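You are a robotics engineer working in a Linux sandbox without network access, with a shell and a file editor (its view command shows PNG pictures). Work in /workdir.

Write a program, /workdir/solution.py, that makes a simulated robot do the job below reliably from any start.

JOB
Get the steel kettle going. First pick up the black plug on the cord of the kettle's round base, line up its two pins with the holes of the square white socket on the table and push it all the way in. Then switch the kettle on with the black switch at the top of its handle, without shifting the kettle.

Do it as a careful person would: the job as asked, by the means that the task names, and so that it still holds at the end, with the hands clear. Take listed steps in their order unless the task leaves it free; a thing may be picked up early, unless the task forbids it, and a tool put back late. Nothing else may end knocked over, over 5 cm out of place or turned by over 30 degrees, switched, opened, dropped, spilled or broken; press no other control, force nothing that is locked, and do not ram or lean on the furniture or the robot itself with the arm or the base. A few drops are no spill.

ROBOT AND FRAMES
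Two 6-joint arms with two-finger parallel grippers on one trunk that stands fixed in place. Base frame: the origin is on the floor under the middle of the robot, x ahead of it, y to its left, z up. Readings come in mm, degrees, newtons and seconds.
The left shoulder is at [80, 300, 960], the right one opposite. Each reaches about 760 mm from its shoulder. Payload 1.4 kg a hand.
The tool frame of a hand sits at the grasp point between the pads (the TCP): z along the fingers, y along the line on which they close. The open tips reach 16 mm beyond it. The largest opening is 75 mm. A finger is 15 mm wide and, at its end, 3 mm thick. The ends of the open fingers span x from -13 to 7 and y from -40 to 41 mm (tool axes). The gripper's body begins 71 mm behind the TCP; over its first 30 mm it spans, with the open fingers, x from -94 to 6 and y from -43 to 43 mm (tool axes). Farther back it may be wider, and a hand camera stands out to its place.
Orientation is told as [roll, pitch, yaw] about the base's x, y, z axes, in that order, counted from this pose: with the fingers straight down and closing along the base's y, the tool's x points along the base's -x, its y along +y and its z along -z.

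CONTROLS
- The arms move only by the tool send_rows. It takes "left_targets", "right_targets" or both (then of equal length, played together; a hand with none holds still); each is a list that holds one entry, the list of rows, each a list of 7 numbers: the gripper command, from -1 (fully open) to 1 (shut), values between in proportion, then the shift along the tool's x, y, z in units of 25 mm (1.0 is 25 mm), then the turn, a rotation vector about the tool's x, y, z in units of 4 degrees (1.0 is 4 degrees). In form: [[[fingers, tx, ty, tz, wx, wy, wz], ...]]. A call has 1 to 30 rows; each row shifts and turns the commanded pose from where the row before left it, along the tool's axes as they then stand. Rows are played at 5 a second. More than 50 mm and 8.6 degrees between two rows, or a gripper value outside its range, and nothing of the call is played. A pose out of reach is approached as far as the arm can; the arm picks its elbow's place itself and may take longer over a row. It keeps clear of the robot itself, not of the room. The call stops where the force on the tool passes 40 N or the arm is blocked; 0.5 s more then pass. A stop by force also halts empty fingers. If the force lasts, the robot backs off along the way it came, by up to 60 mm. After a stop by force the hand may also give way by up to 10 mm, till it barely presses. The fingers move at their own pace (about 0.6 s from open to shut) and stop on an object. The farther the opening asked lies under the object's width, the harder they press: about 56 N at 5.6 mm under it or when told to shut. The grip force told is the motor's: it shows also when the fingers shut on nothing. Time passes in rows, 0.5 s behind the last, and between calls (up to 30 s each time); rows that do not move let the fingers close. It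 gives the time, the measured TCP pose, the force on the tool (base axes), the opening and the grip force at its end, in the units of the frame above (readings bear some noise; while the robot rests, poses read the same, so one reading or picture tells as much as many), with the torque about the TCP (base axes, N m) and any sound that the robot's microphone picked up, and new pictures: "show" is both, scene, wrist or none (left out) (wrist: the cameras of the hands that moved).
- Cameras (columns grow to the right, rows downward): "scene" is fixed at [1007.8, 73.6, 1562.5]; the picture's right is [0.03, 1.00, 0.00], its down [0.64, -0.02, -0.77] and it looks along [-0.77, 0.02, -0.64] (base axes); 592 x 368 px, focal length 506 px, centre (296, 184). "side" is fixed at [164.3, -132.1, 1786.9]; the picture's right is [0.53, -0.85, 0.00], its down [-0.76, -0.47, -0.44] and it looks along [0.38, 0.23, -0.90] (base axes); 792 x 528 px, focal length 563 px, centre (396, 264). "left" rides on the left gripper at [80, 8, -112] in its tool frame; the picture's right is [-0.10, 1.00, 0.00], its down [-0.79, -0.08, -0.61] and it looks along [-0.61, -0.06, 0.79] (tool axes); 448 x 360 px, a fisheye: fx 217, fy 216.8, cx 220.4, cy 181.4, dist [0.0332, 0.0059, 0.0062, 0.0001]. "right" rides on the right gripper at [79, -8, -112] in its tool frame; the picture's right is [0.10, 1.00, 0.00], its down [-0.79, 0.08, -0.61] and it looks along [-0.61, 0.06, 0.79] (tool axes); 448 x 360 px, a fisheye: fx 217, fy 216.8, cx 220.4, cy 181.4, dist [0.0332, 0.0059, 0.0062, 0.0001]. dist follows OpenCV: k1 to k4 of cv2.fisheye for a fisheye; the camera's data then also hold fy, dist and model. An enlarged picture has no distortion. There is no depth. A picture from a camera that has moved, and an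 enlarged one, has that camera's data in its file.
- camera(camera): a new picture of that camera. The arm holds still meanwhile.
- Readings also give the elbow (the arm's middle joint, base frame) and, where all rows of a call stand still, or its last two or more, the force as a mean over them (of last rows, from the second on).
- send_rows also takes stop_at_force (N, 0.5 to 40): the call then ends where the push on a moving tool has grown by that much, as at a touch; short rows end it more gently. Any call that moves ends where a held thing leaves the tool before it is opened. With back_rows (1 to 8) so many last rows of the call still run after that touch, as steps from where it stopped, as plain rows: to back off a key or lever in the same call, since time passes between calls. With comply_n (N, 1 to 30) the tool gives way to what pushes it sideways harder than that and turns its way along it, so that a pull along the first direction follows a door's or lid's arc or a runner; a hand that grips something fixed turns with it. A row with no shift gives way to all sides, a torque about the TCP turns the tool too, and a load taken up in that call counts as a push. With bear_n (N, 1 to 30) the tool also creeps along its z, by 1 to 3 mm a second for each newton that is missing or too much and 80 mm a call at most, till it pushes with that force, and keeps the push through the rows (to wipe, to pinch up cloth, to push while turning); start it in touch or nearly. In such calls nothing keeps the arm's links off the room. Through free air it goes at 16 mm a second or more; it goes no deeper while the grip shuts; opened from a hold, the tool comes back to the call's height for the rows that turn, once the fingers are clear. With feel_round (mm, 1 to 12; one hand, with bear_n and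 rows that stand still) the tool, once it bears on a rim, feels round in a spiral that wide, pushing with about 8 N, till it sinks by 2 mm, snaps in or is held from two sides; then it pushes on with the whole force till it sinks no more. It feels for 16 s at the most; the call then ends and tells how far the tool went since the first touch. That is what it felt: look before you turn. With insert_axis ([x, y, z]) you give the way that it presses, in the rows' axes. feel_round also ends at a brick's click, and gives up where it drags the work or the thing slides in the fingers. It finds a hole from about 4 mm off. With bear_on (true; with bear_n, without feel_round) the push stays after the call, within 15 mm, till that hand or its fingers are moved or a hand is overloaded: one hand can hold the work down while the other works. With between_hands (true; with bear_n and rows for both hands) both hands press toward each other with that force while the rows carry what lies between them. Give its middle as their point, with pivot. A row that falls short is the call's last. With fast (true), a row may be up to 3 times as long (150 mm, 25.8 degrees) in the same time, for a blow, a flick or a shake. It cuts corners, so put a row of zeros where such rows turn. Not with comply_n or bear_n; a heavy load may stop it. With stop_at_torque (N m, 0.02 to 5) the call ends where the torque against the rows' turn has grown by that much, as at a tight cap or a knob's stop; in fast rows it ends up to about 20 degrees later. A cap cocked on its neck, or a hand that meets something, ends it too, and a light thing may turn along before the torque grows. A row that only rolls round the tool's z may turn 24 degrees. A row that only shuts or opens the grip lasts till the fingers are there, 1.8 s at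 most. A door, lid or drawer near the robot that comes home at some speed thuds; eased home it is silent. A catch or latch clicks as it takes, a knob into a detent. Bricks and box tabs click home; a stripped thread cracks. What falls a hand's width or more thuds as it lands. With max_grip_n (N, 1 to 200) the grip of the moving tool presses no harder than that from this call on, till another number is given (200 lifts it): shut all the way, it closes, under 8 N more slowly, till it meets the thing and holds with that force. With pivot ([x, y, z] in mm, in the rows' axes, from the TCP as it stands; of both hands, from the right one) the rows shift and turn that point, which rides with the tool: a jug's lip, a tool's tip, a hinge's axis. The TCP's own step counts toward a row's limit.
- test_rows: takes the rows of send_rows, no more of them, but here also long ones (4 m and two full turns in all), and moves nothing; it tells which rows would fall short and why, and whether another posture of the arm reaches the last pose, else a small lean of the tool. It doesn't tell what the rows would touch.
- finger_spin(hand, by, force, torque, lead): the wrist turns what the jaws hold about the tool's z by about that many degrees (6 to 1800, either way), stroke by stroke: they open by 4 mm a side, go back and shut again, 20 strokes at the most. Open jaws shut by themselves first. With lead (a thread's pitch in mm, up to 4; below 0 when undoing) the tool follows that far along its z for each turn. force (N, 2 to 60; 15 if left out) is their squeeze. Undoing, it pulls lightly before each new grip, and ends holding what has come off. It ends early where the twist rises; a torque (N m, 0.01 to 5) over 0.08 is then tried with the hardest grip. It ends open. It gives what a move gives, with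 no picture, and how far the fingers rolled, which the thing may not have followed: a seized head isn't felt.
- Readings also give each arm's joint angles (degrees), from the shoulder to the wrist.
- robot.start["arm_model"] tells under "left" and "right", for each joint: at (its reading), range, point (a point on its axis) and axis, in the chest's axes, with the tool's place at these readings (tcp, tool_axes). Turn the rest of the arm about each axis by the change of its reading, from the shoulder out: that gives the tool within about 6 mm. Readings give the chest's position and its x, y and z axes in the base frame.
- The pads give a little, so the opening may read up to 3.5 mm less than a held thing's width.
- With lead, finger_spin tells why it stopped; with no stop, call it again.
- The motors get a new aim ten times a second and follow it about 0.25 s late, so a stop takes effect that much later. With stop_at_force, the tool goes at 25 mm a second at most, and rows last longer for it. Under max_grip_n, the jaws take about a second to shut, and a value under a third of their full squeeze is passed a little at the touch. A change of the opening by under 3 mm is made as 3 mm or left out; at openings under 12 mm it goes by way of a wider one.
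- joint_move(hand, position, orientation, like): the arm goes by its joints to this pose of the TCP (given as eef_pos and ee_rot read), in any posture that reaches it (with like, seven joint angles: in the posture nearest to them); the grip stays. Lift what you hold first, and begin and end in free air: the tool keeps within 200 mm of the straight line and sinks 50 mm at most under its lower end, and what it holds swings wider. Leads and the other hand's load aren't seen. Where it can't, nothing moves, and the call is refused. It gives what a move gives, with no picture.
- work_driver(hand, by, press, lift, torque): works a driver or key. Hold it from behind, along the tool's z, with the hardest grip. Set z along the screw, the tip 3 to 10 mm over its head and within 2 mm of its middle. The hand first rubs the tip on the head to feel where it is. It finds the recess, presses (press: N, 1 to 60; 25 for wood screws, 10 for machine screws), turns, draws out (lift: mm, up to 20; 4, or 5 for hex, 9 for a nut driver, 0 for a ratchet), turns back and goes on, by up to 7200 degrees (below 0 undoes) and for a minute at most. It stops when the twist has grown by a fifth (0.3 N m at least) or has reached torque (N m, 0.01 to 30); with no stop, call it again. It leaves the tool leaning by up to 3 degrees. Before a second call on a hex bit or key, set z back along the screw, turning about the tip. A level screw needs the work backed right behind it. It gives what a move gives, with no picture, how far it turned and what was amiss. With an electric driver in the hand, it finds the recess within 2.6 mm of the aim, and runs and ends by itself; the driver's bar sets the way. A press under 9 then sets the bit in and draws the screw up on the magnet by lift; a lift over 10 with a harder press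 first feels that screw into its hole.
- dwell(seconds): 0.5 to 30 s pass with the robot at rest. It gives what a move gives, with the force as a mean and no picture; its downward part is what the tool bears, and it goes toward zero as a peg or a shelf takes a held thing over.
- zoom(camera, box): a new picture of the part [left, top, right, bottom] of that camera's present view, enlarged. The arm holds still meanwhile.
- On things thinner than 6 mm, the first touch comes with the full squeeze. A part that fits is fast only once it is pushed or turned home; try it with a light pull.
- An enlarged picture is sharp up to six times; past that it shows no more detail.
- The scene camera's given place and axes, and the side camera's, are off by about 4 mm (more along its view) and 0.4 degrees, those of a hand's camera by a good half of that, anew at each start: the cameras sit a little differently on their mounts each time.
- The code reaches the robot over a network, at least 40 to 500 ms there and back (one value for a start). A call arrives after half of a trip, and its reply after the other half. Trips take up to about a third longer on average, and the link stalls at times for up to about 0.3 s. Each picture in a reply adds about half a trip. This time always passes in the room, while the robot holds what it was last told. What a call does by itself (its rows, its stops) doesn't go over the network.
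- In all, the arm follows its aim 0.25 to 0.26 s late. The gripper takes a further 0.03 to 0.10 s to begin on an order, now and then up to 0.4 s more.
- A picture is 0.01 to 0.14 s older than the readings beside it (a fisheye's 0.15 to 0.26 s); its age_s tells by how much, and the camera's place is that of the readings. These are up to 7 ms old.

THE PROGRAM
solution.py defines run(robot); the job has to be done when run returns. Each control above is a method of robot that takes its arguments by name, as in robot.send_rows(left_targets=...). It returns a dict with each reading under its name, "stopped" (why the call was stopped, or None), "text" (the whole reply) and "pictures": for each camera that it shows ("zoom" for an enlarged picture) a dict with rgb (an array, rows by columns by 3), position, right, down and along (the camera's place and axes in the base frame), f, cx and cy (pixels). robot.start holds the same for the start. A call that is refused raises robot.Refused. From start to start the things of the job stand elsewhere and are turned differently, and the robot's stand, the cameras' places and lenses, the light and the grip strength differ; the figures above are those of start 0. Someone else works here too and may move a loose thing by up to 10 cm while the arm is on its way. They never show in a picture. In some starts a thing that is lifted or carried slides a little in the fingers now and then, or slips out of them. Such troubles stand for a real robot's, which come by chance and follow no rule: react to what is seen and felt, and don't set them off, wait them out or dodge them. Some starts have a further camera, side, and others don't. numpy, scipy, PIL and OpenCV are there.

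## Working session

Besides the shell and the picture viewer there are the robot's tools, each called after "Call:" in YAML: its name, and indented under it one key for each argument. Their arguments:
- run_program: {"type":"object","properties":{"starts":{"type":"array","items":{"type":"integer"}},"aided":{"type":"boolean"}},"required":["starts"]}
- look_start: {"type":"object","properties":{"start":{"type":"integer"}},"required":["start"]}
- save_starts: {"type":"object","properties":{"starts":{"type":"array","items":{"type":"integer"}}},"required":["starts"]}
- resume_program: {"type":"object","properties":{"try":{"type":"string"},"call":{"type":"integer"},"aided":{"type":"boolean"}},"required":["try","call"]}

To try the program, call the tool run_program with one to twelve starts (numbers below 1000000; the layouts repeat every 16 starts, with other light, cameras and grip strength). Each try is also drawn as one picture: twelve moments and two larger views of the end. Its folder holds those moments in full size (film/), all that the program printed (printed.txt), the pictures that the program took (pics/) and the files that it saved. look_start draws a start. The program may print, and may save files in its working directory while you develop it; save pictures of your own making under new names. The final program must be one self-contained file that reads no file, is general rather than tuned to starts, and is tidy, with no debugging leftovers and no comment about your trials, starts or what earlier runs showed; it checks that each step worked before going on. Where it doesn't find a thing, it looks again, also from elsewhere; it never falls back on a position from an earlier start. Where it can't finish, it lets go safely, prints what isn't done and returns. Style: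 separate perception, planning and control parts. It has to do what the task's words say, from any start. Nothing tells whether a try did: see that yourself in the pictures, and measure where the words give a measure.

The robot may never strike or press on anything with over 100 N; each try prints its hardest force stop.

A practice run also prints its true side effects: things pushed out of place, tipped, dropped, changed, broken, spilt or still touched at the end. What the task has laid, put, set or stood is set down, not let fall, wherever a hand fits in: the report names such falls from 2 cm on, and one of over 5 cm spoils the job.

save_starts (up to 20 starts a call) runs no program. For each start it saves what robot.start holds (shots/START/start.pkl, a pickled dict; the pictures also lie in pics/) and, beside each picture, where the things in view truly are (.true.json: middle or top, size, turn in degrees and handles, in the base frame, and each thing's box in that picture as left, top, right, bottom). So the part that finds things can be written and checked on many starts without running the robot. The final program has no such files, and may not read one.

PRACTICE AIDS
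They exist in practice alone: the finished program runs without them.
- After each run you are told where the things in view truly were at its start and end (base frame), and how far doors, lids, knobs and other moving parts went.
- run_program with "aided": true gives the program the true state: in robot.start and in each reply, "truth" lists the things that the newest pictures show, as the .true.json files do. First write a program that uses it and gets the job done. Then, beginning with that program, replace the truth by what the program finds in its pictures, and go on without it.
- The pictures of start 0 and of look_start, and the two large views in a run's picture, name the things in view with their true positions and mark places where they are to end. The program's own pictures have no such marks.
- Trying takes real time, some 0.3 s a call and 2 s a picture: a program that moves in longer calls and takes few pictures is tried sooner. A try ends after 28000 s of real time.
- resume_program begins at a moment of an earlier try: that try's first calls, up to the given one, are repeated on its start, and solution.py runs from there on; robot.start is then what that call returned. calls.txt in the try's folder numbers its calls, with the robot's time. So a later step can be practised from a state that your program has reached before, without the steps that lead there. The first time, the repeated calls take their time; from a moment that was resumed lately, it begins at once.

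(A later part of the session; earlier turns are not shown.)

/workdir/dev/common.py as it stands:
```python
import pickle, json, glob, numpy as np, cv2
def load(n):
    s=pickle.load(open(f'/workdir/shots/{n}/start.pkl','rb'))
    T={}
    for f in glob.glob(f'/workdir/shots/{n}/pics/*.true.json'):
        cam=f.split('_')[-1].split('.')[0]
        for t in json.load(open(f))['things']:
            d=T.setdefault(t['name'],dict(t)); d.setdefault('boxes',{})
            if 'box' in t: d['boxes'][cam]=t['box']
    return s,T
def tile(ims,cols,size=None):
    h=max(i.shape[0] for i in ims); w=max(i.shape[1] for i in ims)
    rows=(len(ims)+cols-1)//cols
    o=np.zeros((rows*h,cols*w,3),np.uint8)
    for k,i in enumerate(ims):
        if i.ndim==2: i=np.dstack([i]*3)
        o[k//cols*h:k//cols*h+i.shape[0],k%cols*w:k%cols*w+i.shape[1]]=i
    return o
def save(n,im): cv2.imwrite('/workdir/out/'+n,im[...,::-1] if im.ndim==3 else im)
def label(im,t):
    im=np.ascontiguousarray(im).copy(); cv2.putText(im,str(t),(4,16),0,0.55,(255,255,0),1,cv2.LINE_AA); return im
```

```bash
cd /workdir; ls -R runs/002_start0; cut -c1-400 runs/002_start0/printed.txt | head -20; cat runs/002_start0/calls.txt
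```

```text
runs/002_start0:
calls.txt
film
film.png
pics
printed.txt
solution.py

runs/002_start0/film:
00_0s.png
01_0s.png
02_0s.png
03_0s.png
04_0s.png
05_0s.png
06_5s.png
07_5s.png
08_5s.png
09_5s.png
10_5s.png
11_5s.png

runs/002_start0/pics:
000_left.json
000_left.png
000_right.json
000_right.png
000_scene.json
000_scene.png
000_side.json
000_side.png
001_zoom.json
001_zoom.png
002_zoom.json
002_zoom.png
003_zoom.json
003_zoom.png
004_zoom.json
004_zoom.png
005_zoom.json
005_zoom.png
006_zoom.json
006_zoom.png
007_zoom.json
007_zoom.png
008_zoom.json
008_zoom.png
009_zoom.json
009_zoom.png
010_zoom.json
010_zoom.png
011_left.json
011_left.png
[{'name': 'kettle base plug', 'centre': [430.0, 157.0, 741.0], 'size': [36.0, 40.0, 43.0], 'yaw': 32.0, 'tilt': 1, 'foot_top_z': [720.0, 763.0]}, {'name': 'socket', 'centre': [502.0, -78.0, 746.0], 'size': [84.0, 84.0, 22.0], 'yaw': -135.0, 'tilt': 0, 'foot_top_z': [735.0, 757.0]}, {'name': 'kettle switch', 'centre': [543.0, 235.0, 922.0], 'handles': [[549.0, 228.0, 930.0]], 'moves': 'turns', 'axi
scene kettle base plug [304, 296, 357, 348] {'position': array([1007.8,   73.6, 1562.5]), 'right': array([0.0279, 0.9996, 0.    ]), 'down': array([ 0.6354, -0.0178, -0.772 ]), 'along': array([-0.7717,  0.0216, -0.6356]), 'f': 3577.6, 'cx': 51.8, 'cy': -792.6, 'age_s': 0.123, 'rgb': (368, 592, 3)} ['stopped', 'text', '7.08 times; it has an f, cx and cy of its own', 'truth', 'pictures']
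7.08 times; it has an f, cx and cy of its own
refused [161, 316, 245, 399] 399 is not a number from 0 to 368
scene kettle switch [354, 273, 432, 352] {'position': array([1007.8,   73.6, 1562.5]), 'right': array([0.0279, 0.9996, 0.    ]), 'down': array([ 0.6354, -0.0178, -0.772 ]), 'along': array([-0.7717,  0.0216, -0.6356]), 'f': 2354.9, 'cx': -155.8, 'cy': -414.6, 'age_s': 0.088, 'rgb': (368, 592, 3)} ['stopped', 'text', '4.66 times; it has an f, cx and cy of its own', 'truth', 'pictures']
4.66 times; it has an f, cx and cy of its own
refused [313, 219, 511, 417] 417 is not a number from 0 to 368
side kettle base plug [316, 301, 367, 352] {'position': array([ 164.3, -132.1, 1786.9]), 'right': array([ 0.5257, -0.8507,  0.    ]), 'down': array([-0.7631, -0.4715, -0.442 ]), 'along': array([ 0.376 ,  0.2324, -0.897 ]), 'f': 5824.2, 'cx': 960.2, 'cy': -383.1, 'age_s': 0.066, 'rgb': (528, 792, 3)} ['stopped', 'text', '10.35 times; it has an f, cx and cy of its own', 'truth', 'pictures']
10.35 times; it has an f, cx and cy of its own
side socket [425, 317, 504, 396] {'position': array([ 164.3, -132.1, 1786.9]), 'right': array([ 0.5257, -0.8507,  0.    ]), 'down': array([-0.7631, -0.4715, -0.442 ]), 'along': array([ 0.376 ,  0.2324, -0.897 ]), 'f': 3760.0, 'cx': -61.8, 'cy': -354.2, 'age_s': 0.088, 'rgb': (528, 792, 3)} ['stopped', 'text', '6.68 times; it has an f, cx and cy of its own', 'truth', 'pictures']
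6.68 times; it has an f, cx and cy of its own
side kettle switch [298, 185, 366, 252] {'position': array([ 164.3, -132.1, 1786.9]), 'right': array([ 0.5257, -0.8507,  0.    ]), 'down': array([-0.7631, -0.4715, -0.442 ]), 'along': array([ 0.376 ,  0.2324, -0.897 ]), 'f': 4433.4, 'cx': 900.4, 'cy': 622.6, 'age_s': 0.121, 'rgb': (528, 792, 3)} ['stopped', 'text', '7.88 times; it has an f, cx and cy of its own', 'truth', 'pictures']
7.88 times; it has an f, cx and cy of its own
side steel kettle [209, 162, 386, 340] {'position': array([ 164.3, -132.1, 1786.9]), 'right': array([ 0.5257, -0.8507,  0.    ]), 'down': array([-0.7631, -0.4715, -0.442 ]), 'along': array([ 0.376 ,  0.2324, -0.897 ]), 'f': 1668.7, 'cx': 688.2, 'cy': 302.6, 'age_s': 0.123, 'rgb': (528, 792, 3)} ['stopped', 'text', '2.97 times; it has an f, cx and cy of its own', 'truth', 'pictures']
2.97 times; it has an f, cx and cy of its own
[150, 120, 300, 270] {'position': array([226.6, 307.2, 996.5]), 'right': array([0.108 , 0.9941, 0.0088]), 'down': array([ 0.7834, -0.0905,  0.6149]), 'along': array([ 0.6122, -0.0595, -0.7885]), 'f': 591.9, 'cx': 209.0, 'cy': 180.3, 'age_s': 0.246, 'rgb': (448, 448, 3)}
[0, 0, 448, 360] {'position': array([226.6, 307.2, 996.5]), 'right': array([0.108 , 0.9941, 0.0088]), 'down': array([ 0.7834, -0.0905,  0.6149]), 'along': array([ 0.6122, -0.0595, -0.7885]), 'f': 104.5, 'cx': 223.8, 'cy': 223.8, 'age_s': 0.235, 'rgb': (448, 448, 3)}
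[0, 0, 100, 100] {'position': array([226.6, 307.2, 996.5]), 'right': array([0.108 , 0.9941, 0.0088]), 'down': array([ 0.7834, -0.0905,  0.6149]), 'along': array([ 0.6122, -0.0595, -0.7885]), 'f': 262.0, 'cx': 561.7, 'cy': 561.7, 'age_s': 0.218, 'rgb': (448, 448, 3)}
[124, 106, 324, 256] {'position': array([226.6, 307.2, 996.5]), 'right': array([0.108 , 0.9941, 0.0088]), 'down': array([ 0.7834, -0.0905,  0.6149]), 'along': array([ 0.6122, -0.0595, -0.7885]), 'f': 436.9, 'cx': 214.6, 'cy': 224.7, 'age_s': 0.244, 'rgb': (448, 448, 3)}
taken
1 0.1 s zoom
2 0.6 s zoom
3 1.1 s zoom
4 1.4 s zoom
5 1.7 s zoom
6 2.0 s zoom
7 2.2 s zoom
8 2.5 s zoom
9 2.8 s zoom
10 3.0 s zoom
11 3.3 s camera
12 4.6 s dwell
```

```bash
cd /workdir/dev; cat >> common.py <<'E'
def rd(p): return cv2.imread(p)[...,::-1].copy()
def gam(im,g=0.55): return (255*(im/255.)**g).astype(np.uint8)
def pic(p):
    d=json.load(open(p.replace('.png','.json'))); d={k:(np.array(v) if isinstance(v,list) else v) for k,v in d.items()}; d['rgb']=rd(p); return d
E
python3 -c "
from common import *
ims=[cv2.resize(gam(rd(f'../runs/002_start0/pics/{i:03d}_zoom.png'),.6 if i!=4 else 1),None,fx=s,fy=s) for i,s in ((1,1),(2,1),(3,.75),(4,.75),(5,.75),(6,.75))]
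save('a.png',tile(ims,2))"
```

```text
(no output)
```

View /workdir/out/a.png

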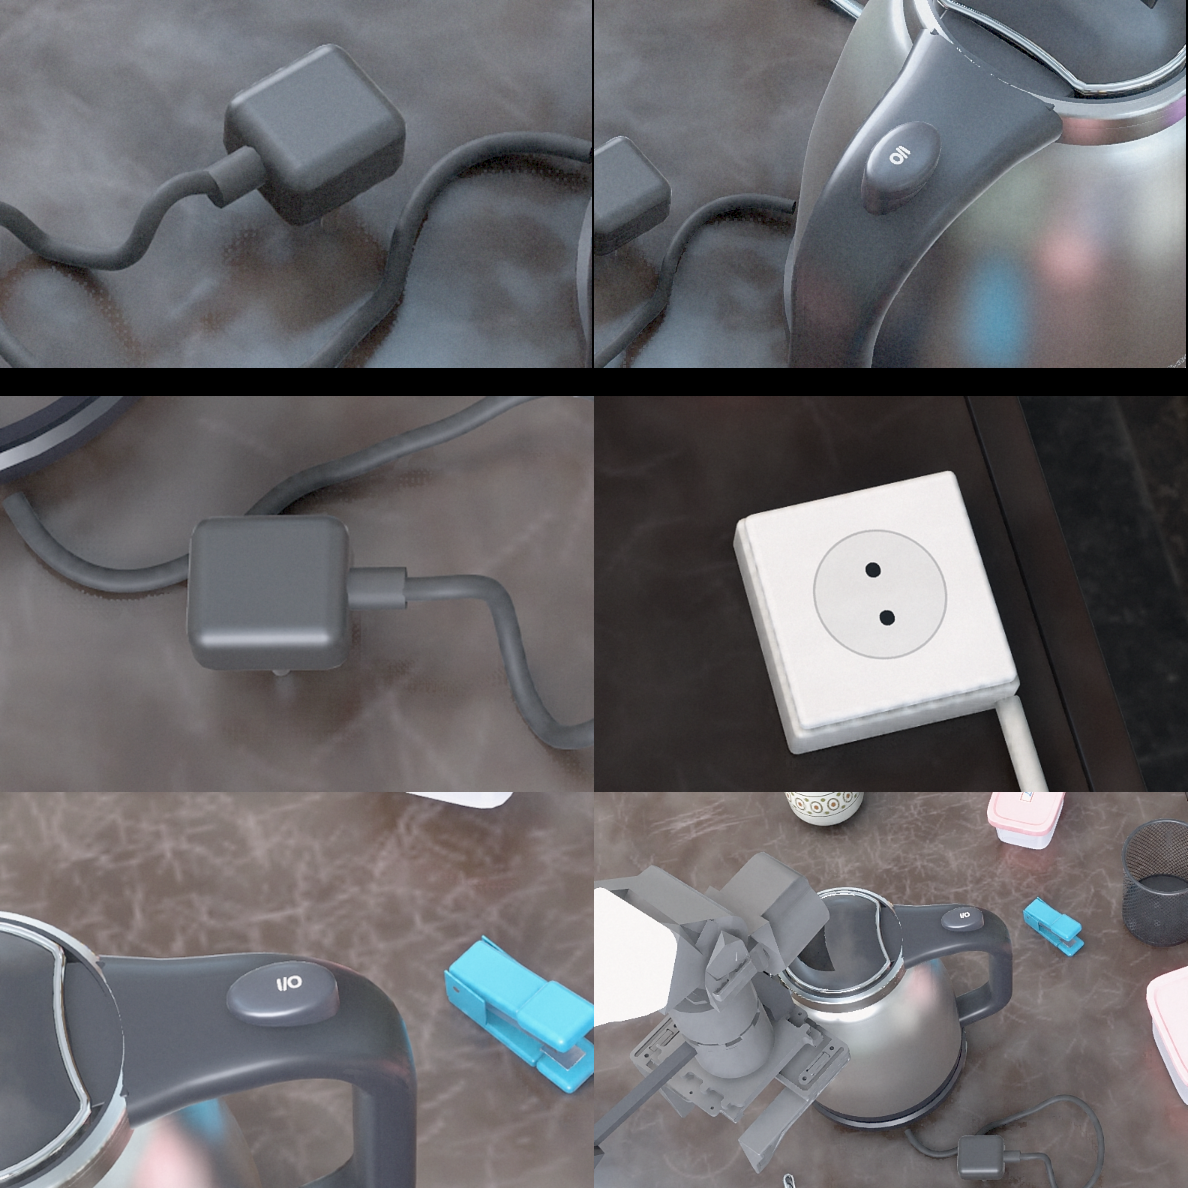

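Call:
save_starts:
  starts: [16,17,18,19,20,21,22,23,24,25,26,27,28,29,30,31,900000,900001,900009,900011]

```text
shots/16: start.pkl, pics/000_scene.true.json, pics/000_right.true.json, pics/000_left.true.json, pics/000_side.true.json
shots/17: start.pkl, pics/000_scene.true.json, pics/000_right.true.json, pics/000_left.true.json, pics/000_side.true.json
shots/18: start.pkl, pics/000_scene.true.json, pics/000_right.true.json, pics/000_left.true.json, pics/000_side.true.json
shots/19: start.pkl, pics/000_scene.true.json, pics/000_right.true.json, pics/000_left.true.json, pics/000_side.true.json
shots/20: start.pkl, pics/000_scene.true.json, pics/000_right.true.json, pics/000_left.true.json, pics/000_side.true.json
shots/21: start.pkl, pics/000_scene.true.json, pics/000_right.true.json, pics/000_left.true.json, pics/000_side.true.json
shots/22: start.pkl, pics/000_scene.true.json, pics/000_right.true.json, pics/000_left.true.json, pics/000_side.true.json
shots/23: start.pkl, pics/000_scene.true.json, pics/000_right.true.json, pics/000_left.true.json, pics/000_side.true.json
shots/24: start.pkl, pics/000_scene.true.json, pics/000_right.true.json, pics/000_left.true.json, pics/000_side.true.json
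shots/25: start.pkl, pics/000_scene.true.json, pics/000_right.true.json, pics/000_left.true.json, pics/000_side.true.json
shots/26: start.pkl, pics/000_scene.true.json, pics/000_right.true.json, pics/000_left.true.json, pics/000_side.true.json
shots/27: start.pkl, pics/000_scene.true.json, pics/000_right.true.json, pics/000_left.true.json, pics/000_side.true.json
shots/28: start.pkl, pics/000_scene.true.json, pics/000_right.true.json, pics/000_left.true.json, pics/000_side.true.json
shots/29: start.pkl, pics/000_scene.true.json, pics/000_right.true.json, pics/000_left.true.json, pics/000_side.true.json
shots/30: start.pkl, pics/000_scene.true.json, pics/000_right.true.json, pics/000_left.true.json, pics/000_side.true.json
shots/31: start.pkl, pics/000_scene.true.json, pics/000_right.true.json, pics/000_left.true.json, pics/000_side.true.json
shots/900000: start.pkl, pics/000_scene.true.json, pics/000_right.true.json, pics/000_left.true.json, pics/000_side.true.json
shots/900001: start.pkl, pics/000_scene.true.json, pics/000_right.true.json, pics/000_left.true.json, pics/000_side.true.json
shots/900009: start.pkl, pics/000_scene.true.json, pics/000_right.true.json, pics/000_left.true.json, pics/000_side.true.json
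shots/900011: start.pkl, pics/000_scene.true.json, pics/000_right.true.json, pics/000_left.true.json, pics/000_side.true.json
```

```bash
cd /workdir/dev; python3 -c "
from common import *
for n in list(range(16,32))+[900000,900001,900009,900011]:
    s,T=load(n); p=T.get('kettle base plug',{}); c=s['pictures']
    print(n,n%16,p.get('centre'),p.get('yaw'),T.get('socket',{}).get('centre'),list(c),c['scene']['position'],c['scene']['f'],c['left']['f'],c['left']['rgb'].shape,s['left_eef_pos'])
ims=[label(cv2.resize(load(n)[0]['pictures']['scene']['rgb'],None,fx=.66,fy=.66,interpolation=cv2.INTER_AREA),n) for n in range(16,32)]
save('a.png',tile(ims,4))
"
```

```text
16 0 [430.0, 157.0, 741.0] 32.0 [502.0, -78.0, 746.0] ['scene', 'right', 'left', 'side'] [1249.6  -76.3 1808.6] 505.5 217.0 (360, 448, 3) [306.7, 297.7, 884.6]
17 1 [284.0, 132.0, 741.0] -74.0 [431.0, -7.0, 746.0] ['scene', 'right', 'left', 'side'] [1048.  -235.  1486.6] 505.5 217.0 (360, 448, 3) [497.2, 302.7, 864.6]
18 2 [422.0, 160.0, 741.0] -39.0 [467.0, 28.0, 746.0] ['scene', 'right', 'left', 'side'] [ 599.6  575.2 1675.9] 505.5 217.0 (360, 448, 3) [307.1, 299.6, 884.8]
19 3 [282.0, 186.0, 741.0] 64.0 [431.0, -7.0, 746.0] ['scene', 'right', 'left', 'side'] [ 867.8 -660.9 1843.1] 505.5 217.0 (360, 448, 3) [498.7, 301.1, 888.7]
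20 4 [357.0, 206.0, 741.0] 25.0 [467.0, -42.0, 746.0] ['scene', 'right', 'left', 'side'] [ 896.3 -440.9 1457.8] 472.1 217.0 (360, 448, 3) [302.4, 302.5, 889.5]
21 5 [391.0, 183.0, 741.0] 101.0 [537.0, -42.0, 746.0] ['scene', 'right', 'left', 'side'] [1390.4 -213.2 1628.8] 505.5 217.0 (360, 448, 3) [305.2, 302.5, 884.5]
22 6 [425.0, -21.0, 741.0] 83.0 [502.0, -78.0, 746.0] ['scene', 'right', 'left', 'side'] [ 933.6  128.3 1633. ] 505.5 217.0 (360, 448, 3) [306.1, 298.0, 884.5]
23 7 [415.0, 187.0, 741.0] -131.0 [467.0, -42.0, 746.0] ['scene', 'right', 'left', 'side'] [ 683.2  519.3 1629.9] 505.5 217.0 (360, 448, 3) [306.5, 301.0, 885.8]
24 8 [325.0, 227.0, 741.0] -177.0 [467.0, -42.0, 746.0] ['scene', 'right', 'left', 'side'] [ 231.7 -433.5 1671. ] 302.0 217.0 (360, 448, 3) [306.0, 298.3, 884.2]
25 9 [362.0, 243.0, 741.0] -33.0 [467.0, -42.0, 746.0] ['scene', 'right', 'left', 'side'] [ 763.6 -263.9 1688.4] 505.5 217.0 (360, 448, 3) [302.6, 297.9, 890.3]
26 10 [336.0, 227.0, 741.0] -86.0 [431.0, -7.0, 746.0] ['scene', 'right', 'left', 'side'] [  56.9  583.5 1563.2] 490.2 217.0 (360, 448, 3) [497.4, 298.4, 886.6]
27 11 [368.0, 229.0, 741.0] -17.0 [467.0, -42.0, 746.0] ['scene', 'right', 'left', 'side'] [1043.8   92.4 1528.2] 505.5 217.0 (360, 448, 3) [305.5, 298.1, 885.2]
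28 12 [402.0, 48.0, 741.0] 133.0 [467.0, -42.0, 746.0] ['scene', 'right', 'left', 'side'] [ 530.8  731.9 1454.1] 505.5 217.0 (360, 448, 3) [304.7, 299.6, 885.0]
29 13 [293.0, 193.0, 741.0] -151.0 [431.0, -7.0, 746.0] ['scene', 'right', 'left', 'side'] [ 698.4 -554.4 1513.7] 487.6 217.0 (360, 448, 3) [496.2, 297.5, 882.0]
30 14 [394.0, 184.0, 741.0] 70.0 [502.0, -7.0, 746.0] ['scene', 'right', 'left', 'side'] [ 980.9  385.9 1548.1] 505.5 217.0 (360, 448, 3) [305.2, 298.3, 884.6]
31 15 [326.0, 87.0, 741.0] 45.0 [431.0, -7.0, 746.0] ['scene', 'right', 'left', 'side'] [ 363.6 -480.3 1684.3] 476.2 217.0 (360, 448, 3) [495.7, 300.6, 864.5]
900000 0 [430.0, 157.0, 741.0] 32.0 [502.0, -78.0, 746.0] ['scene', 'right', 'left', 'side'] [ 785.3 -468.5 1527.1] 442.8 217.0 (360, 448, 3) [306.3, 300.0, 884.4]
900001 1 [284.0, 132.0, 741.0] -74.0 [431.0, -7.0, 746.0] ['scene', 'right', 'left', 'side'] [ 912.7 -743.8 1758.3] 505.5 217.0 (360, 448, 3) [497.5, 299.1, 864.5]
900009 9 [362.0, 243.0, 741.0] -33.0 [467.0, -42.0, 746.0] ['scene', 'right', 'left', 'side'] [ 846.8  228.6 1683.3] 505.5 217.0 (360, 448, 3) [302.9, 300.2, 890.4]
900011 11 [368.0, 229.0, 741.0] -17.0 [467.0, -42.0, 746.0] ['scene', 'right', 'left', 'side'] [1095.6 -700.8 1602.8] 505.5 217.0 (360, 448, 3) [305.8, 301.1, 885.4]
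```

View /workdir/out/a.png

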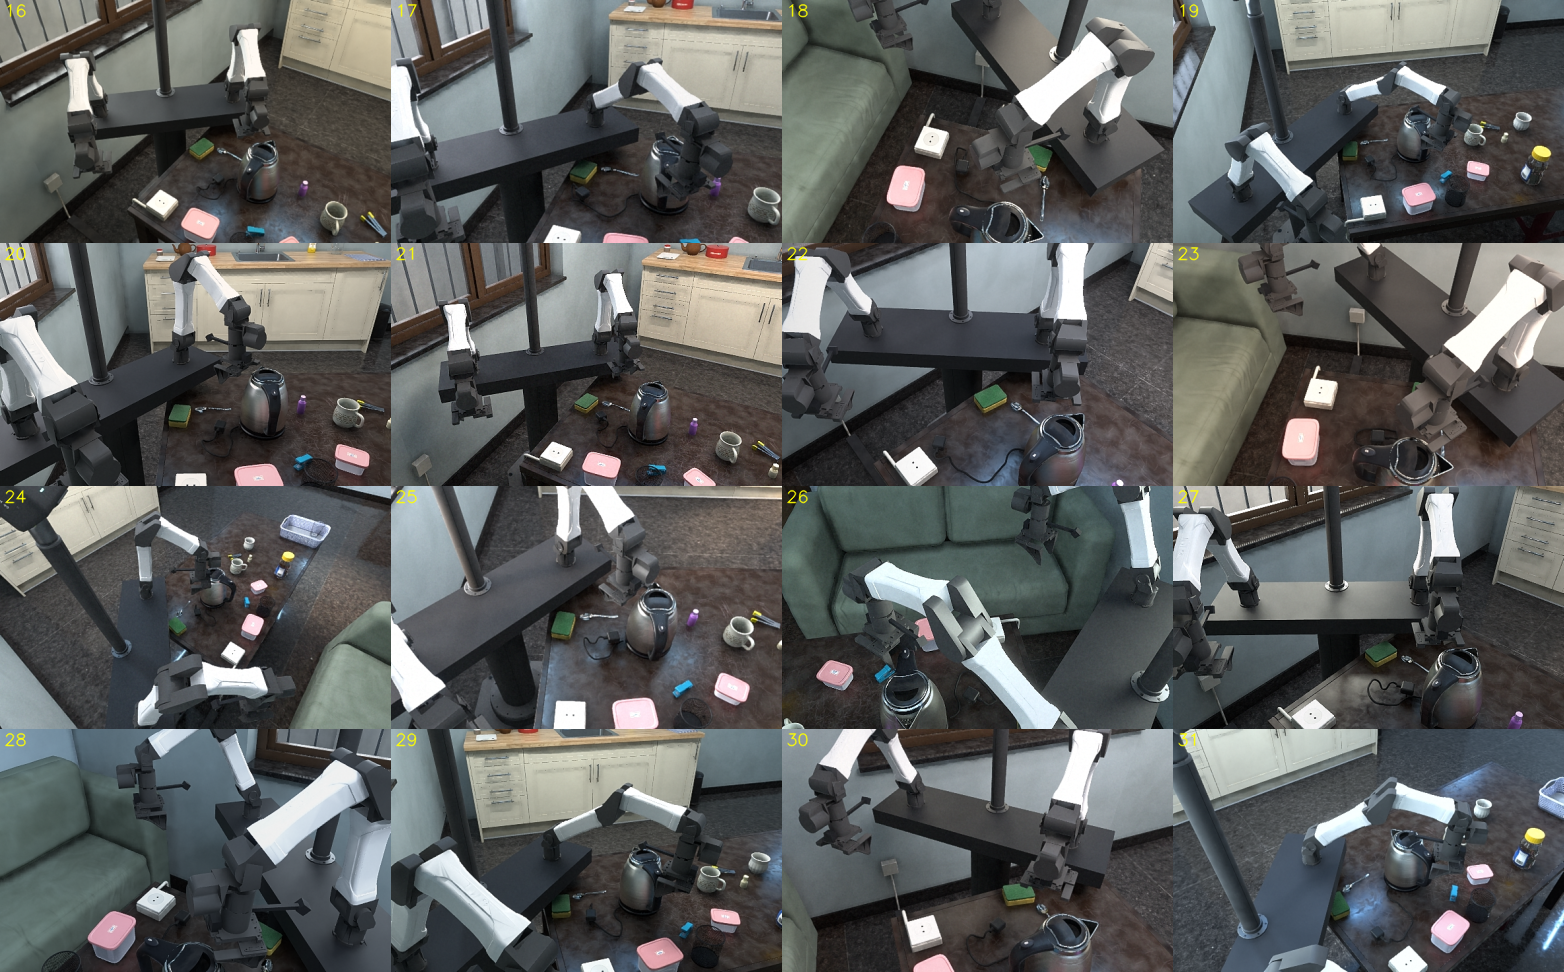

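```bash
cd /workdir/dev; cat > base0.py <<'E'
import numpy as np, cv2, pickle, time
from scipy.spatial.transform import Rotation as Rot
R_DOWN=np.diag([-1.,1.,-1.])
def pose(R,p):
    T=np.eye(4); T[:3,:3]=R; T[:3,3]=p; return T
def inv(T): return pose(T[:3,:3].T,-T[:3,:3].T@T[:3,3])
def rotv(v): return Rot.from_rotvec(v,degrees=True).as_matrix()
def vrot(R): return Rot.from_matrix(R).as_rotvec(degrees=True)
def hand_pose(p,yaw,lean=0,side=0):
    return pose(Rot.from_euler('xyz',[side,-lean,yaw],degrees=True).as_matrix()@R_DOWN,p)
def read_pose(r,h):
    return pose(Rot.from_euler('xyz',r[h+'_ee_rot'],degrees=True).as_matrix()@R_DOWN,r[h+'_eef_pos'])
def project(p,X):
    d=np.asarray(X,float)-p['position']; x,y,z=d@p['right'],d@p['down'],d@p['along']
    if p.get('model')=='fisheye':
        r=np.hypot(x,y)+1e-9; t=np.arctan2(r,z); k=p['dist']
        s=t*(1+k[0]*t**2+k[1]*t**4+k[2]*t**6+k[3]*t**8)/r
        return np.stack([p['cx']+p['f']*x*s,p['cy']+p['fy']*y*s],-1)
    return np.stack([p['cx']+p['f']*x/z,p['cy']+p['f']*y/z],-1)
LOG=[]
class Arm:
    def __init__(s,robot,h):
        s.robot=robot; s.h=h; s.grip=-1; s.take(robot.start); s.cmd=s.T.copy()
        p=robot.start['pictures'][h] if h in robot.start.get('pictures',{}) else robot.camera(camera=h)['pictures'][h]
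        s.cam={k:v for k,v in p.items() if k!='rgb'}
        s.mount=inv(s.T)@pose(np.c_[p['right'],p['down'],p['along']],p['position'])
    def take(s,r):
        s.r=r; s.T=read_pose(r,s.h); s.q=np.array(r[s.h+'_joint angles']); s.F=np.array(r.get(s.h+'_mean force',r[s.h+'_force']))
    def rows(s,G,step=20,turn=5):
        D=inv(s.cmd)@G; w=vrot(D[:3,:3]); n=int(max(1,np.ceil(np.linalg.norm(D[:3,3])/step),np.ceil(np.linalg.norm(w)/turn)))
        P=[pose(rotv(w*k/n),D[:3,3]*k/n) for k in range(n+1)]
        out=[]
        for a,b in zip(P,P[1:]):
            d=inv(a)@b; out.append([s.grip,*map(float,d[:3,3]/25),*map(float,vrot(d[:3,:3])/4)])
        s.cmd=G.copy(); return out
    def send(s,rows,tag='',**kw):
        for i in range(0,len(rows),30):
            r=s.robot.send_rows(**{s.h+'_targets':[rows[i:i+30]]},**kw); s.take(r)
            if r['stopped']: print('STOP',r['stopped']); break
        e=s.T[:3,3]-s.cmd[:3,3]
        print(s.h,tag,'t',r['time_s'],'at',s.T[:3,3],'err',e.round(1),vrot(s.T[:3,:3]@s.cmd[:3,:3].T).round(1),'F',s.F,'q',s.q,'open',r[s.h+'_opening'])
        LOG.append(dict(kind='move',h=s.h,tag=tag,cmd=s.cmd.copy(),T=s.T.copy(),q=s.q.copy(),F=s.F.copy()))
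        return r
    def go(s,G,step=20,turn=5,rest=1,tag='',**kw):
        return s.send(s.rows(G,step,turn)+[[s.grip]+[0]*6]*rest,tag,**kw)
    def shift(s,d,**kw):
        G=s.cmd.copy(); G[:3,3]+=d; return s.go(G,**kw)
    def view(s):
        C=s.T@s.mount; return dict(s.cam,position=C[:3,3],right=C[:3,0],down=C[:3,1],along=C[:3,2])
    def keep(s,r,k,tag):
        p=r['pictures'][k]; LOG.append(dict(kind='pic',h=s.h,tag=tag,T=s.T.copy(),q=s.q.copy(),pic=p,truth=r.get('truth'),r={a:b for a,b in s.r.items() if a not in('pictures','truth')})); return p
    def snap(s,tag=''): return s.keep(s.robot.camera(camera=s.h),s.h,tag)
    def zoom(s,X,half,tag='',cam=None):
        v=s.view() if cam is None else s.robot.start['pictures'][cam]
        H,W=(360,448) if cam is None else v['rgb'].shape[:2]
        uv=project(v,X); h=half*v['f']/np.linalg.norm(X-v['position'])
        box=[int(np.clip(a,0,m)) for a,m in zip((uv[0]-h,uv[1]-h,uv[0]+h,uv[1]+h),(W,H,W,H))]
        try: return s.keep(s.robot.zoom(camera=cam or s.h,box=box),'zoom',tag)
        except s.robot.Refused as e: print('refused',e)
def dump(): pickle.dump(LOG,open('log.pkl','wb'))
np.set_printoptions(suppress=True,linewidth=200,precision=2)
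E
cat > e1.py <<'E'
def run(robot):
    try: body(robot)
    finally: dump()
def body(robot):
    T={t['name']:t for t in robot.start['truth']}
    L=Arm(robot,'left'); R=Arm(robot,'right')
    S=np.array(T['socket']['centre']); S[2]=757
    P=np.array(T['kettle base plug']['centre'])
    L.shift([0,0,0],tag='zero'); L.shift([0,0,0],tag='zero')
    L.shift([0,-60,80],tag='up'); L.shift([0,0,0],tag='zero'); L.shift([0,0,0],tag='zero')
    L.go(hand_pose([330,100,960],-35,10),tag='mid'); L.snap('mid'); L.zoom(P,60,'plug')
    L.go(hand_pose(S+[0,0,100],-45,35),tag='over'); L.snap('over'); L.zoom(S,75,'sock')
    for cam in ('scene','side'): L.zoom((L.T@[-10,0,-90,1])[:3],170,'hand',cam)
    for d,y,l,sd in [([0,0,60],-45,35,0),([0,0,60],-45,50,0),([0,0,50],-25,40,0),([0,0,50],-65,40,0),([-30,30,80],-45,25,0),([0,0,60],-45,35,15),([0,0,60],-45,35,-15),([0,0,45],-45,35,0)]:
        L.go(hand_pose(S+d,y,l,sd),tag='v'); L.zoom(S,72,'sock')
    L.snap('near')
    for ax in range(3):
        for sg in (1,1,1,1,1,1,-1,-1,-1,-1,-1,-1):
            L.shift(np.eye(3)[ax]*sg*1.5,tag=f'step{ax}')
            if ax<2: L.zoom(S,72,f'step{ax}')
E
cat base0.py e1.py > ../solution.py
```

```text
(no output)
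```

Call:
run_program:
  starts: [4,20,30]
  aided: true

```text
start 4: the program ran to its end; ended at 63 s after 90 calls; force stops 0; side effects: none; picture: runs/004_start4/film.png
truly, at the start (base frame, mm): kettle base plug middle [357.0, 206.0, 741.0], turned 25.0 degrees; socket middle [467.0, -42.0, 746.0], turned -135.0 degrees; kettle switch middle [508.0, 270.0, 922.0], turned to -0.0 degrees (shut 0.0, open 12.0); kettle lid middle [440.0, 338.0, 923.0], turned to -0.0 degrees (shut 0.0, open 85.0); steel kettle middle [454.0, 324.0, 831.0], turned -45.0 degrees; teaspoon middle [253.0, 284.0, 727.0], turned -129.0 degrees; kettle base middle [438.0, 339.0, 733.0], turned -135.0 degrees; kettle base cord middle [396.0, 160.0, 733.0]; sponge middle [202.0, 159.0, 736.0]; small purple bottle cap middle [499.0, 506.0, 786.0], turned -135.0 degrees; small purple bottle middle [499.0, 506.0, 755.0], turned -135.0 degrees; small blue stapler arm middle [633.0, 273.0, 741.0], turned to -0.0 degrees (shut 0.0, open 13.0); small blue stapler middle [633.0, 272.0, 730.0], turned -100.0 degrees; sugar box lid middle [598.0, 81.0, 786.0], turned -127.0 degrees; sugar box middle [598.0, 81.0, 754.0], turned -127.0 degrees; black mesh pen cup middle [711.0, 194.0, 769.0], turned -135.0 degrees
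truly, at the end (base frame, mm): kettle base plug middle [357.0, 206.0, 741.0], turned 25.0 degrees; socket middle [467.0, -42.0, 746.0], turned -135.0 degrees; kettle switch middle [508.0, 270.0, 922.0], turned to -0.0 degrees (shut 0.0, open 12.0); sugar box lid middle [598.0, 81.0, 786.0], turned -127.0 degrees; sugar box middle [598.0, 81.0, 754.0], turned -127.0 degrees; kettle base cord middle [396.0, 160.0, 733.0]; sponge middle [202.0, 159.0, 736.0]; black mesh pen cup middle [711.0, 194.0, 769.0], turned -135.0 degrees; small blue stapler arm middle [633.0, 273.0, 741.0], turned to -0.0 degrees (shut 0.0, open 13.0); small blue stapler middle [633.0, 272.0, 730.0], turned -100.0 degrees; steel kettle middle [454.0, 324.0, 831.0], turned -45.0 degrees; teaspoon middle [253.0, 284.0, 727.0], turned -129.0 degrees; kettle base middle [438.0, 339.0, 733.0], turned -135.0 degrees; kettle lid middle [440.0, 338.0, 923.0], turned to -0.0 degrees (shut 0.0, open 85.0)
truly, parts that move: kettle switch turns from 0 (shut) to 12 (open) degrees: -0 at the start, -0 to -0 on the way, -0 at the end; kettle lid turns from 0 (shut) to 85 (open) degrees: -0 at the start, -0 to -0 on the way, -0 at the end; small blue stapler arm turns from 0 (shut) to 13 (open) degrees: -0 at the start, -0 to -0 on the way, -0 at the end
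step1 t 47.4 at [464.  -33.9 794.1] err [-3.   2.1 -7.9] [ 0.4  0.9 -0. ] F [ 2.8 -2.7 -0.4] q [38.8 45.6  0.  88.4 12.2 86.2 -5. ] open 74.9
left step1 t 48.4 at [463.7 -34.6 794. ] err [-3.3  2.9 -8. ] [ 0.4  0.9 -0.1] F [ 1.2 -1.  -1.6] q [38.9 45.6  0.  88.4 12.2 86.3 -5. ] open 74.9
left step1 t 49.5 at [463.7 -35.2 794.4] err [-3.3  3.8 -7.6] [ 0.4  0.9 -0.1] F [-0.4 -0.6 -1.5] q [38.9 45.6  0.  88.3 12.2 86.3 -5. ] open 74.9
left step1 t 50.5 at [464.1 -36.3 795.3] err [-2.9  4.2 -6.7] [ 0.3  0.7 -0.2] F [-1.3  2.2 -1.8] q [39.  45.6  0.  88.1 12.2 86.3 -4.9] open 74.9
left step1 t 51.6 at [465.  -39.4 797.9] err [-2.   2.6 -4.1] [-0.   0.4 -0.3] F [-1.5  2.3 -1.4] q [39.2 45.6  0.  87.6 12.2 86.3 -4.8] open 74.9
left step2 t 52.6 at [465.5 -40.5 799.2] err [-1.5  1.5 -4.3] [-0.1  0.4 -0.3] F [-1.1  1.4 -1.3] q [39.2 45.6  0.  87.3 12.4 86.3 -4.8] open 74.9
left step2 t 53.6 at [466.3 -40.7 800.4] err [-0.7  1.3 -4.6] [-0.1  0.4 -0.3] F [ 0.3  0.4 -0.9] q [39.2 45.6  0.  87.  12.7 86.3 -4.8] open 74.9
left step2 t 54.6 at [466.1 -40.1 800.2] err [-0.9  1.9 -6.3] [-0.   0.4 -0.3] F [-1.4  1.2 -1.7] q [39.2 45.6  0.  87.  12.9 86.3 -4.8] open 74.9
left step2 t 55.5 at [465.1 -39.8 799.8] err [-1.9  2.2 -8.2] [ 0.1  0.6 -0.3] F [ 0.2  0.5 -1.5] q [39.2 45.6  0.  87.  13.1 86.3 -4.8] open 74.9
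left step2 t 56.5 at [464.5 -39.1 799.3] err [ -2.5   2.9 -10.2] [ 0.3  0.8 -0.3] F [ 0.2 -0.2 -2.3] q [39.2 45.6  0.  87.  13.3 86.3 -4.8] open 74.9
left step2 t 57.5 at [464.4 -39.6 800.6] err [ -2.6   2.4 -10.4] [ 0.3  0.8 -0.3] F [ 0.1  0.  -2.3] q [39.2 45.6  0.  86.8 13.6 86.3 -4.8] open 74.9
left step2 t 58.4 at [464.5 -39.5 800.8] err [-2.5  2.5 -8.7] [ 0.3  0.8 -0.2] F [ 5.4 -3.6 -3.5] q [39.2 45.5  0.  86.8 13.6 86.3 -4.8] open 74.9
left step2 t 59.4 at [464.5 -39.4 800.5] err [-2.5  2.6 -7.5] [ 0.3  0.8 -0.2] F [-0.1 -0.2 -1.5] q [39.2 45.6  0.  86.8 13.6 86.3 -4.8] open 74.9
left step2 t 60.4 at [464.5 -39.6 800.6] err [-2.5  2.4 -5.9] [ 0.3  0.8 -0.2] F [ 3.  -1.5 -0.7] q [39.2 45.6  0.  86.8 13.6 86.3 -4.8] open 74.9
left step2 t 61.3 at [464.9 -39.9 800.7] err [-2.1  2.1 -4.3] [ 0.3  0.7 -0.2] F [ 0.7 -1.6 -1. ] q [39.2 45.6  0.  86.8 13.5 86.3 -4.8] open 74.9
left step2 t 62.3 at [465.7 -40.5 800.8] err [-1.3  1.5 -2.7] [ 0.1  0.5 -0.3] F [ 0.3  0.3 -0.3] q [39.2 45.6  0.  86.8 13.2 86.3 -4.8] open 74.9
left step2 t 63.2 at [465.9 -40.8 801. ] err [-1.1  1.2 -1. ] [-0.   0.4 -0.3] F [ 1.7 -1.6 -0.5] q [39.2 45.6  0.  86.8 13.1 86.3 -4.8] open 74.9

start 20: the program ran to its end; ended at 64 s after 90 calls; force stops 0; side effects: none; picture: runs/004_start20/film.png
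truly, at the start (base frame, mm): kettle base plug middle [357.0, 206.0, 741.0], turned 25.0 degrees; socket middle [467.0, -42.0, 746.0], turned -135.0 degrees; kettle switch middle [508.0, 270.0, 922.0], turned to -0.0 degrees (shut 0.0, open 12.0); kettle lid middle [440.0, 338.0, 923.0], turned to -0.0 degrees (shut 0.0, open 85.0); steel kettle middle [454.0, 324.0, 831.0], turned -45.0 degrees; teaspoon middle [253.0, 284.0, 727.0], turned -129.0 degrees; kettle base middle [438.0, 339.0, 733.0], turned -135.0 degrees; kettle base cord middle [396.0, 160.0, 733.0]; sponge middle [202.0, 159.0, 736.0]; small purple bottle cap middle [499.0, 506.0, 786.0], turned -135.0 degrees; small purple bottle middle [499.0, 506.0, 755.0], turned -135.0 degrees; small blue stapler arm middle [633.0, 273.0, 741.0], turned to -0.0 degrees (shut 0.0, open 13.0); small blue stapler middle [633.0, 272.0, 730.0], turned -100.0 degrees; sugar box lid middle [598.0, 81.0, 786.0], turned -127.0 degrees; sugar box middle [598.0, 81.0, 754.0], turned -127.0 degrees; black mesh pen cup middle [711.0, 194.0, 769.0], turned -135.0 degrees
truly, at the end (base frame, mm): kettle base plug middle [357.0, 206.0, 741.0], turned 25.0 degrees; socket middle [467.0, -42.0, 746.0], turned -135.0 degrees; kettle switch middle [508.0, 270.0, 922.0], turned to -0.0 degrees (shut 0.0, open 12.0); sugar box lid middle [598.0, 81.0, 786.0], turned -127.0 degrees; sugar box middle [598.0, 81.0, 754.0], turned -127.0 degrees; kettle base cord middle [396.0, 160.0, 733.0]; sponge middle [202.0, 159.0, 736.0]; black mesh pen cup middle [711.0, 194.0, 769.0], turned -135.0 degrees; small blue stapler arm middle [633.0, 273.0, 741.0], turned to -0.0 degrees (shut 0.0, open 13.0); small blue stapler middle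 [633.0, 272.0, 730.0], turned -100.0 degrees; steel kettle middle [454.0, 324.0, 831.0], turned -45.0 degrees; teaspoon middle [253.0, 284.0, 727.0], turned -129.0 degrees; kettle base middle [438.0, 339.0, 733.0], turned -135.0 degrees; kettle lid middle [440.0, 338.0, 923.0], turned to -0.0 degrees (shut 0.0, open 85.0)
truly, parts that move: kettle switch turns from 0 (shut) to 12 (open) degrees: -0 at the start, -0 to -0 on the way, -0 at the end; kettle lid turns from 0 (shut) to 85 (open) degrees: -0 at the start, -0 to -0 on the way, -0 at the end; small blue stapler arm turns from 0 (shut) to 13 (open) degrees: -0 at the start, -0 to -0 on the way, -0 at the end

left step1 t 48.2 at [463.2 -33.6 795. ] err [-3.8  2.4 -7. ] [ 0.4  0.7 -0.2] F [-1.3  0.5 -1.1] q [38.8 45.2  0.  88.8 11.9 86.2 -5.1] open 75.0
left step1 t 49.3 at [463.1 -33.8 795. ] err [-3.9  3.7 -7. ] [ 0.4  0.7 -0.2] F [-1.3  0.6 -0.6] q [38.9 45.2  0.  88.8 11.9 86.2 -5.1] open 75.0
left step1 t 50.4 at [464.4 -35.9 797.2] err [-2.6  3.1 -4.8] [ 0.1  0.5 -0.4] F [-2.3  2.4 -0.8] q [39.  45.2  0.  88.4 11.9 86.2 -5.1] open 75.0
left step1 t 51.5 at [465.6 -38.  799.6] err [-1.4  2.5 -2.4] [-0.1  0.1 -0.3] F [-2.   2.4 -1.5] q [39.1 45.2  0.  88.  11.9 86.2 -5.1] open 75.0
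left step1 t 52.5 at [466.3 -39.1 800.6] err [-0.7  2.9 -1.4] [-0.3 -0.  -0.4] F [-2.8  2.8 -0.5] q [39.1 45.3  0.  87.8 12.  86.3 -5.1] open 75.0
left step2 t 53.6 at [466.6 -39.  801.1] err [-0.4  3.  -2.4] [-0.2  0.  -0.4] F [-1.   2.5 -0.4] q [39.1 45.3  0.  87.6 12.3 86.2 -5.1] open 75.0
left step2 t 54.6 at [466.3 -38.8 801. ] err [-0.7  3.2 -4. ] [-0.1  0.1 -0.4] F [-1.7  2.4 -1.2] q [39.1 45.3  0.  87.6 12.3 86.2 -5.1] open 75.0
left step2 t 55.6 at [465.6 -38.4 800.5] err [-1.4  3.6 -6. ] [ 0.1  0.3 -0.4] F [-0.7  2.3 -1.1] q [39.1 45.2  0.  87.6 12.6 86.2 -5.1] open 75.0
left step2 t 56.5 at [465.5 -40.1 802.4] err [-1.5  1.9 -5.6] [ 0.1  0.3 -0.4] F [-0.8  1.1 -0.8] q [39.2 45.2  0.  87.2 13.  86.3 -5. ] open 75.0
left step2 t 57.5 at [465.5 -40.1 802.6] err [-1.5  1.9 -6.9] [ 0.1  0.3 -0.4] F [-0.6  0.5 -1.2] q [39.2 45.2  0.  87.1 13.1 86.3 -5. ] open 75.0
left step2 t 58.5 at [464.7 -39.7 802.2] err [-2.3  2.3 -8.8] [ 0.2  0.5 -0.5] F [-0.5  1.5 -1.6] q [39.3 45.2  0.  87.  13.4 86.3 -5. ] open 75.0
left step2 t 59.5 at [464.8 -39.6 802.2] err [-2.2  2.4 -7.3] [ 0.2  0.5 -0.5] F [-0.4  1.5 -1.7] q [39.2 45.2  0.  87.  13.4 86.3 -5. ] open 75.0
left step2 t 60.5 at [464.7 -39.7 802.2] err [-2.3  2.3 -5.8] [ 0.2  0.5 -0.5] F [ 0.8  0.7 -0.8] q [39.3 45.2  0.  87.1 13.4 86.3 -5. ] open 75.0
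left step2 t 61.4 at [464.8 -39.6 802.1] err [-2.2  2.4 -4.4] [ 0.2  0.5 -0.5] F [ 2.2 -0.5 -0.4] q [39.3 45.2  0.  87.1 13.4 86.3 -5. ] open 75.0
left step2 t 62.4 at [465.1 -39.8 802.2] err [-1.9  2.2 -2.8] [ 0.2  0.5 -0.5] F [-0.4  0.5  0.6] q [39.2 45.3  0.  87.  13.4 86.3 -5. ] open 75.0
left step2 t 63.4 at [465.6 -40.2 802.6] err [-1.4  1.8 -0.9] [-0.   0.3 -0.5] F [ 0.5 -0.6 -0.3] q [39.2 45.2  0.  87.1 13.1 86.3 -5. ] open 75.0
left step2 t 64.4 at [466.  -41.  803.1] err [-1.   1.   1.1] [-0.1  0.1 -0.4] F [-0.1 -0.7  0. ] q [39.2 45.2  0.  87.1 12.8 86.3 -5. ] open 75.0

start 30: the program ran to its end; ended at 91 s after 90 calls; force stops 0; side effects: none; picture: runs/004_start30/film.png
truly, at the start (base frame, mm): kettle base plug middle [394.0, 184.0, 741.0], turned 70.0 degrees; socket middle [502.0, -7.0, 746.0], turned -135.0 degrees; kettle switch middle [543.0, 305.0, 922.0], turned to -0.0 degrees (shut 0.0, open 12.0); teaspoon middle [288.0, 320.0, 727.0], turned -129.0 degrees; kettle lid middle [476.0, 374.0, 923.0], turned to -0.0 degrees (shut 0.0, open 85.0); sponge middle [237.0, 194.0, 736.0]; steel kettle middle [489.0, 359.0, 831.0], turned -45.0 degrees; kettle base middle [474.0, 375.0, 733.0], turned -135.0 degrees; kettle base cord middle [464.0, 192.0, 733.0]; small purple bottle cap middle [534.0, 541.0, 786.0], turned -135.0 degrees; small purple bottle middle [534.0, 541.0, 755.0], turned -135.0 degrees; sugar box lid middle [633.0, 117.0, 786.0], turned -127.0 degrees; small blue stapler arm middle [668.0, 308.0, 741.0], turned to -0.0 degrees (shut 0.0, open 13.0); small blue stapler middle [668.0, 308.0, 730.0], turned -100.0 degrees; sugar box middle [633.0, 117.0, 754.0], turned -127.0 degrees
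truly, at the end (base frame, mm): kettle base plug middle [394.0, 184.0, 741.0], turned 70.0 degrees; socket middle [502.0, -7.0, 746.0], turned -135.0 degrees; kettle switch middle [543.0, 305.0, 922.0], turned to -0.0 degrees (shut 0.0, open 12.0); sugar box lid middle [633.0, 117.0, 786.0], turned -127.0 degrees; sugar box middle [633.0, 117.0, 754.0], turned -127.0 degrees; kettle base cord middle [464.0, 192.0, 733.0]; sponge middle [237.0, 194.0, 736.0]; black mesh pen cup middle [746.0, 230.0, 769.0], turned -135.0 degrees; small blue stapler arm middle [668.0, 308.0, 741.0], turned to -0.0 degrees (shut 0.0, open 13.0); small blue stapler middle [668.0, 308.0, 730.0], turned -100.0 degrees; steel kettle middle [489.0, 359.0, 831.0], turned -45.0 degrees; kettle base middle [474.0, 375.0, 733.0], turned -135.0 degrees; teaspoon middle [288.0, 320.0, 727.0], turned -129.0 degrees; kettle lid middle [476.0, 374.0, 923.0], turned to -0.0 degrees (shut 0.0, open 85.0)
truly, parts that move: kettle switch turns from 0 (shut) to 12 (open) degrees: -0 at the start, -0 to -0 on the way, -0 at the end; kettle lid turns from 0 (shut) to 85 (open) degrees: -0 at the start, -0 to -0 on the way, -0 at the end; small blue stapler arm turns from 0 (shut) to 13 (open) degrees: -0 at the start, -0 to -0 on the way, -0 at the end
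4.9
left step1 t 68.9 at [498.8   0.7 793.5] err [-3.2  1.7 -8.5] [0.6 0.7 0. ] F [ 2.5 -0.9 -2.1] q [33.  47.2  0.  85.3 13.9 83.3 -9.9] open 74.9
left step1 t 70.6 at [499.    0.9 793.3] err [-3.   3.4 -8.7] [0.6 0.7 0. ] F [-2.6  2.2 -0.1] q [33.  47.3  0.  85.3 14.  83.2 -9.9] open 74.9
left step1 t 72.4 at [499.1  -0.5 794.4] err [-2.9  3.5 -7.6] [ 0.5  0.6 -0.1] F [-0.3  1.5 -1.6] q [33.1 47.2  0.  85.2 14.  83.3 -9.9] open 74.9
left step1 t 74.1 at [499.3  -1.5 795.2] err [-2.7  4.  -6.8] [ 0.4  0.6 -0.1] F [-1.7  1.5 -0.5] q [33.2 47.2  0.  85.  14.  83.3 -9.8] open 74.9
left step1 t 75.7 at [501.3  -4.9 798.5] err [-0.7  2.1 -3.5] [ 0.1  0.1 -0.2] F [-0.2  1.5 -1.2] q [33.4 47.2  0.  84.4 14.1 83.3 -9.7] open 74.9
left step2 t 77.5 at [501.5  -5.  799.1] err [-0.5  2.  -4.4] [ 0.1  0.1 -0.2] F [-2.4  2.3 -1.1] q [33.4 47.3  0.  84.2 14.3 83.3 -9.7] open 74.9
left step2 t 78.7 at [501.2  -5.4 799.2] err [-0.8  1.6 -5.8] [ 0.1  0.1 -0.2] F [ 0.   0.1 -0.5] q [33.4 47.2  0.  84.2 14.3 83.3 -9.7] open 74.9
left step2 t 79.9 at [500.6  -5.2 798.8] err [-1.4  1.8 -7.7] [ 0.2  0.3 -0.3] F [-0.9  0.8 -0.8] q [33.4 47.2  0.  84.2 14.5 83.3 -9.7] open 74.9
left step2 t 81.2 at [500.   -4.8 799.1] err [-2.   2.2 -8.9] [ 0.3  0.4 -0.2] F [-0.5  1.1 -1.6] q [33.4 47.2  0.  84.1 14.7 83.3 -9.7] open 74.9
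left step2 t 82.4 at [500.   -5.3 800. ] err [-2.   1.7 -9.5] [ 0.4  0.5 -0.2] F [ 0.5  0.7 -2.6] q [33.5 47.2  0.  83.8 15.2 83.3 -9.7] open 74.9
left step2 t 83.6 at [499.9  -5.1 800.1] err [ -2.1   1.9 -10.9] [ 0.4  0.6 -0.2] F [ 0.8  0.9 -1.8] q [33.4 47.2  0.  83.8 15.3 83.3 -9.7] open 74.9
left step2 t 84.8 at [499.8  -5.2 800. ] err [-2.2  1.8 -9.5] [ 0.4  0.6 -0.2] F [ 0.9  0.8 -1.9] q [33.5 47.2  0.  83.8 15.3 83.3 -9.7] open 74.9
left step2 t 86.1 at [499.8  -5.1 800. ] err [-2.2  1.9 -8. ] [ 0.4  0.6 -0.2] F [ 1.5  0.  -0.7] q [33.4 47.2  0.  83.8 15.3 83.3 -9.7] open 74.9
left step2 t 87.3 at [499.9  -5.  800. ] err [-2.1  2.  -6.5] [ 0.4  0.6 -0.2] F [ 3.1 -0.4 -0.4] q [33.4 47.2  0.  83.8 15.3 83.3 -9.7] open 74.9
left step2 t 88.5 at [500.   -5.1 800. ] err [-2.   1.9 -5. ] [ 0.4  0.6 -0.2] F [ 1.6 -1.6 -0.5] q [33.4 47.2  0.  83.8 15.2 83.3 -9.7] open 74.9
left step2 t 89.8 at [501.2  -5.5 800.4] err [-0.8  1.5 -3.1] [ 0.2  0.3 -0.2] F [ 2.3 -0.9 -0.7] q [33.4 47.2  0.  83.8 14.9 83.3 -9.7] open 74.9
left step2 t 91.0 at [502.1  -5.7 800.8] err [ 0.1  1.3 -1.2] [ 0.1  0.1 -0.1] F [ 2.  -2.1 -0.4] q [33.4 47.2  0.  83.8 14.7 83.3 -9.7] open 74.9
```

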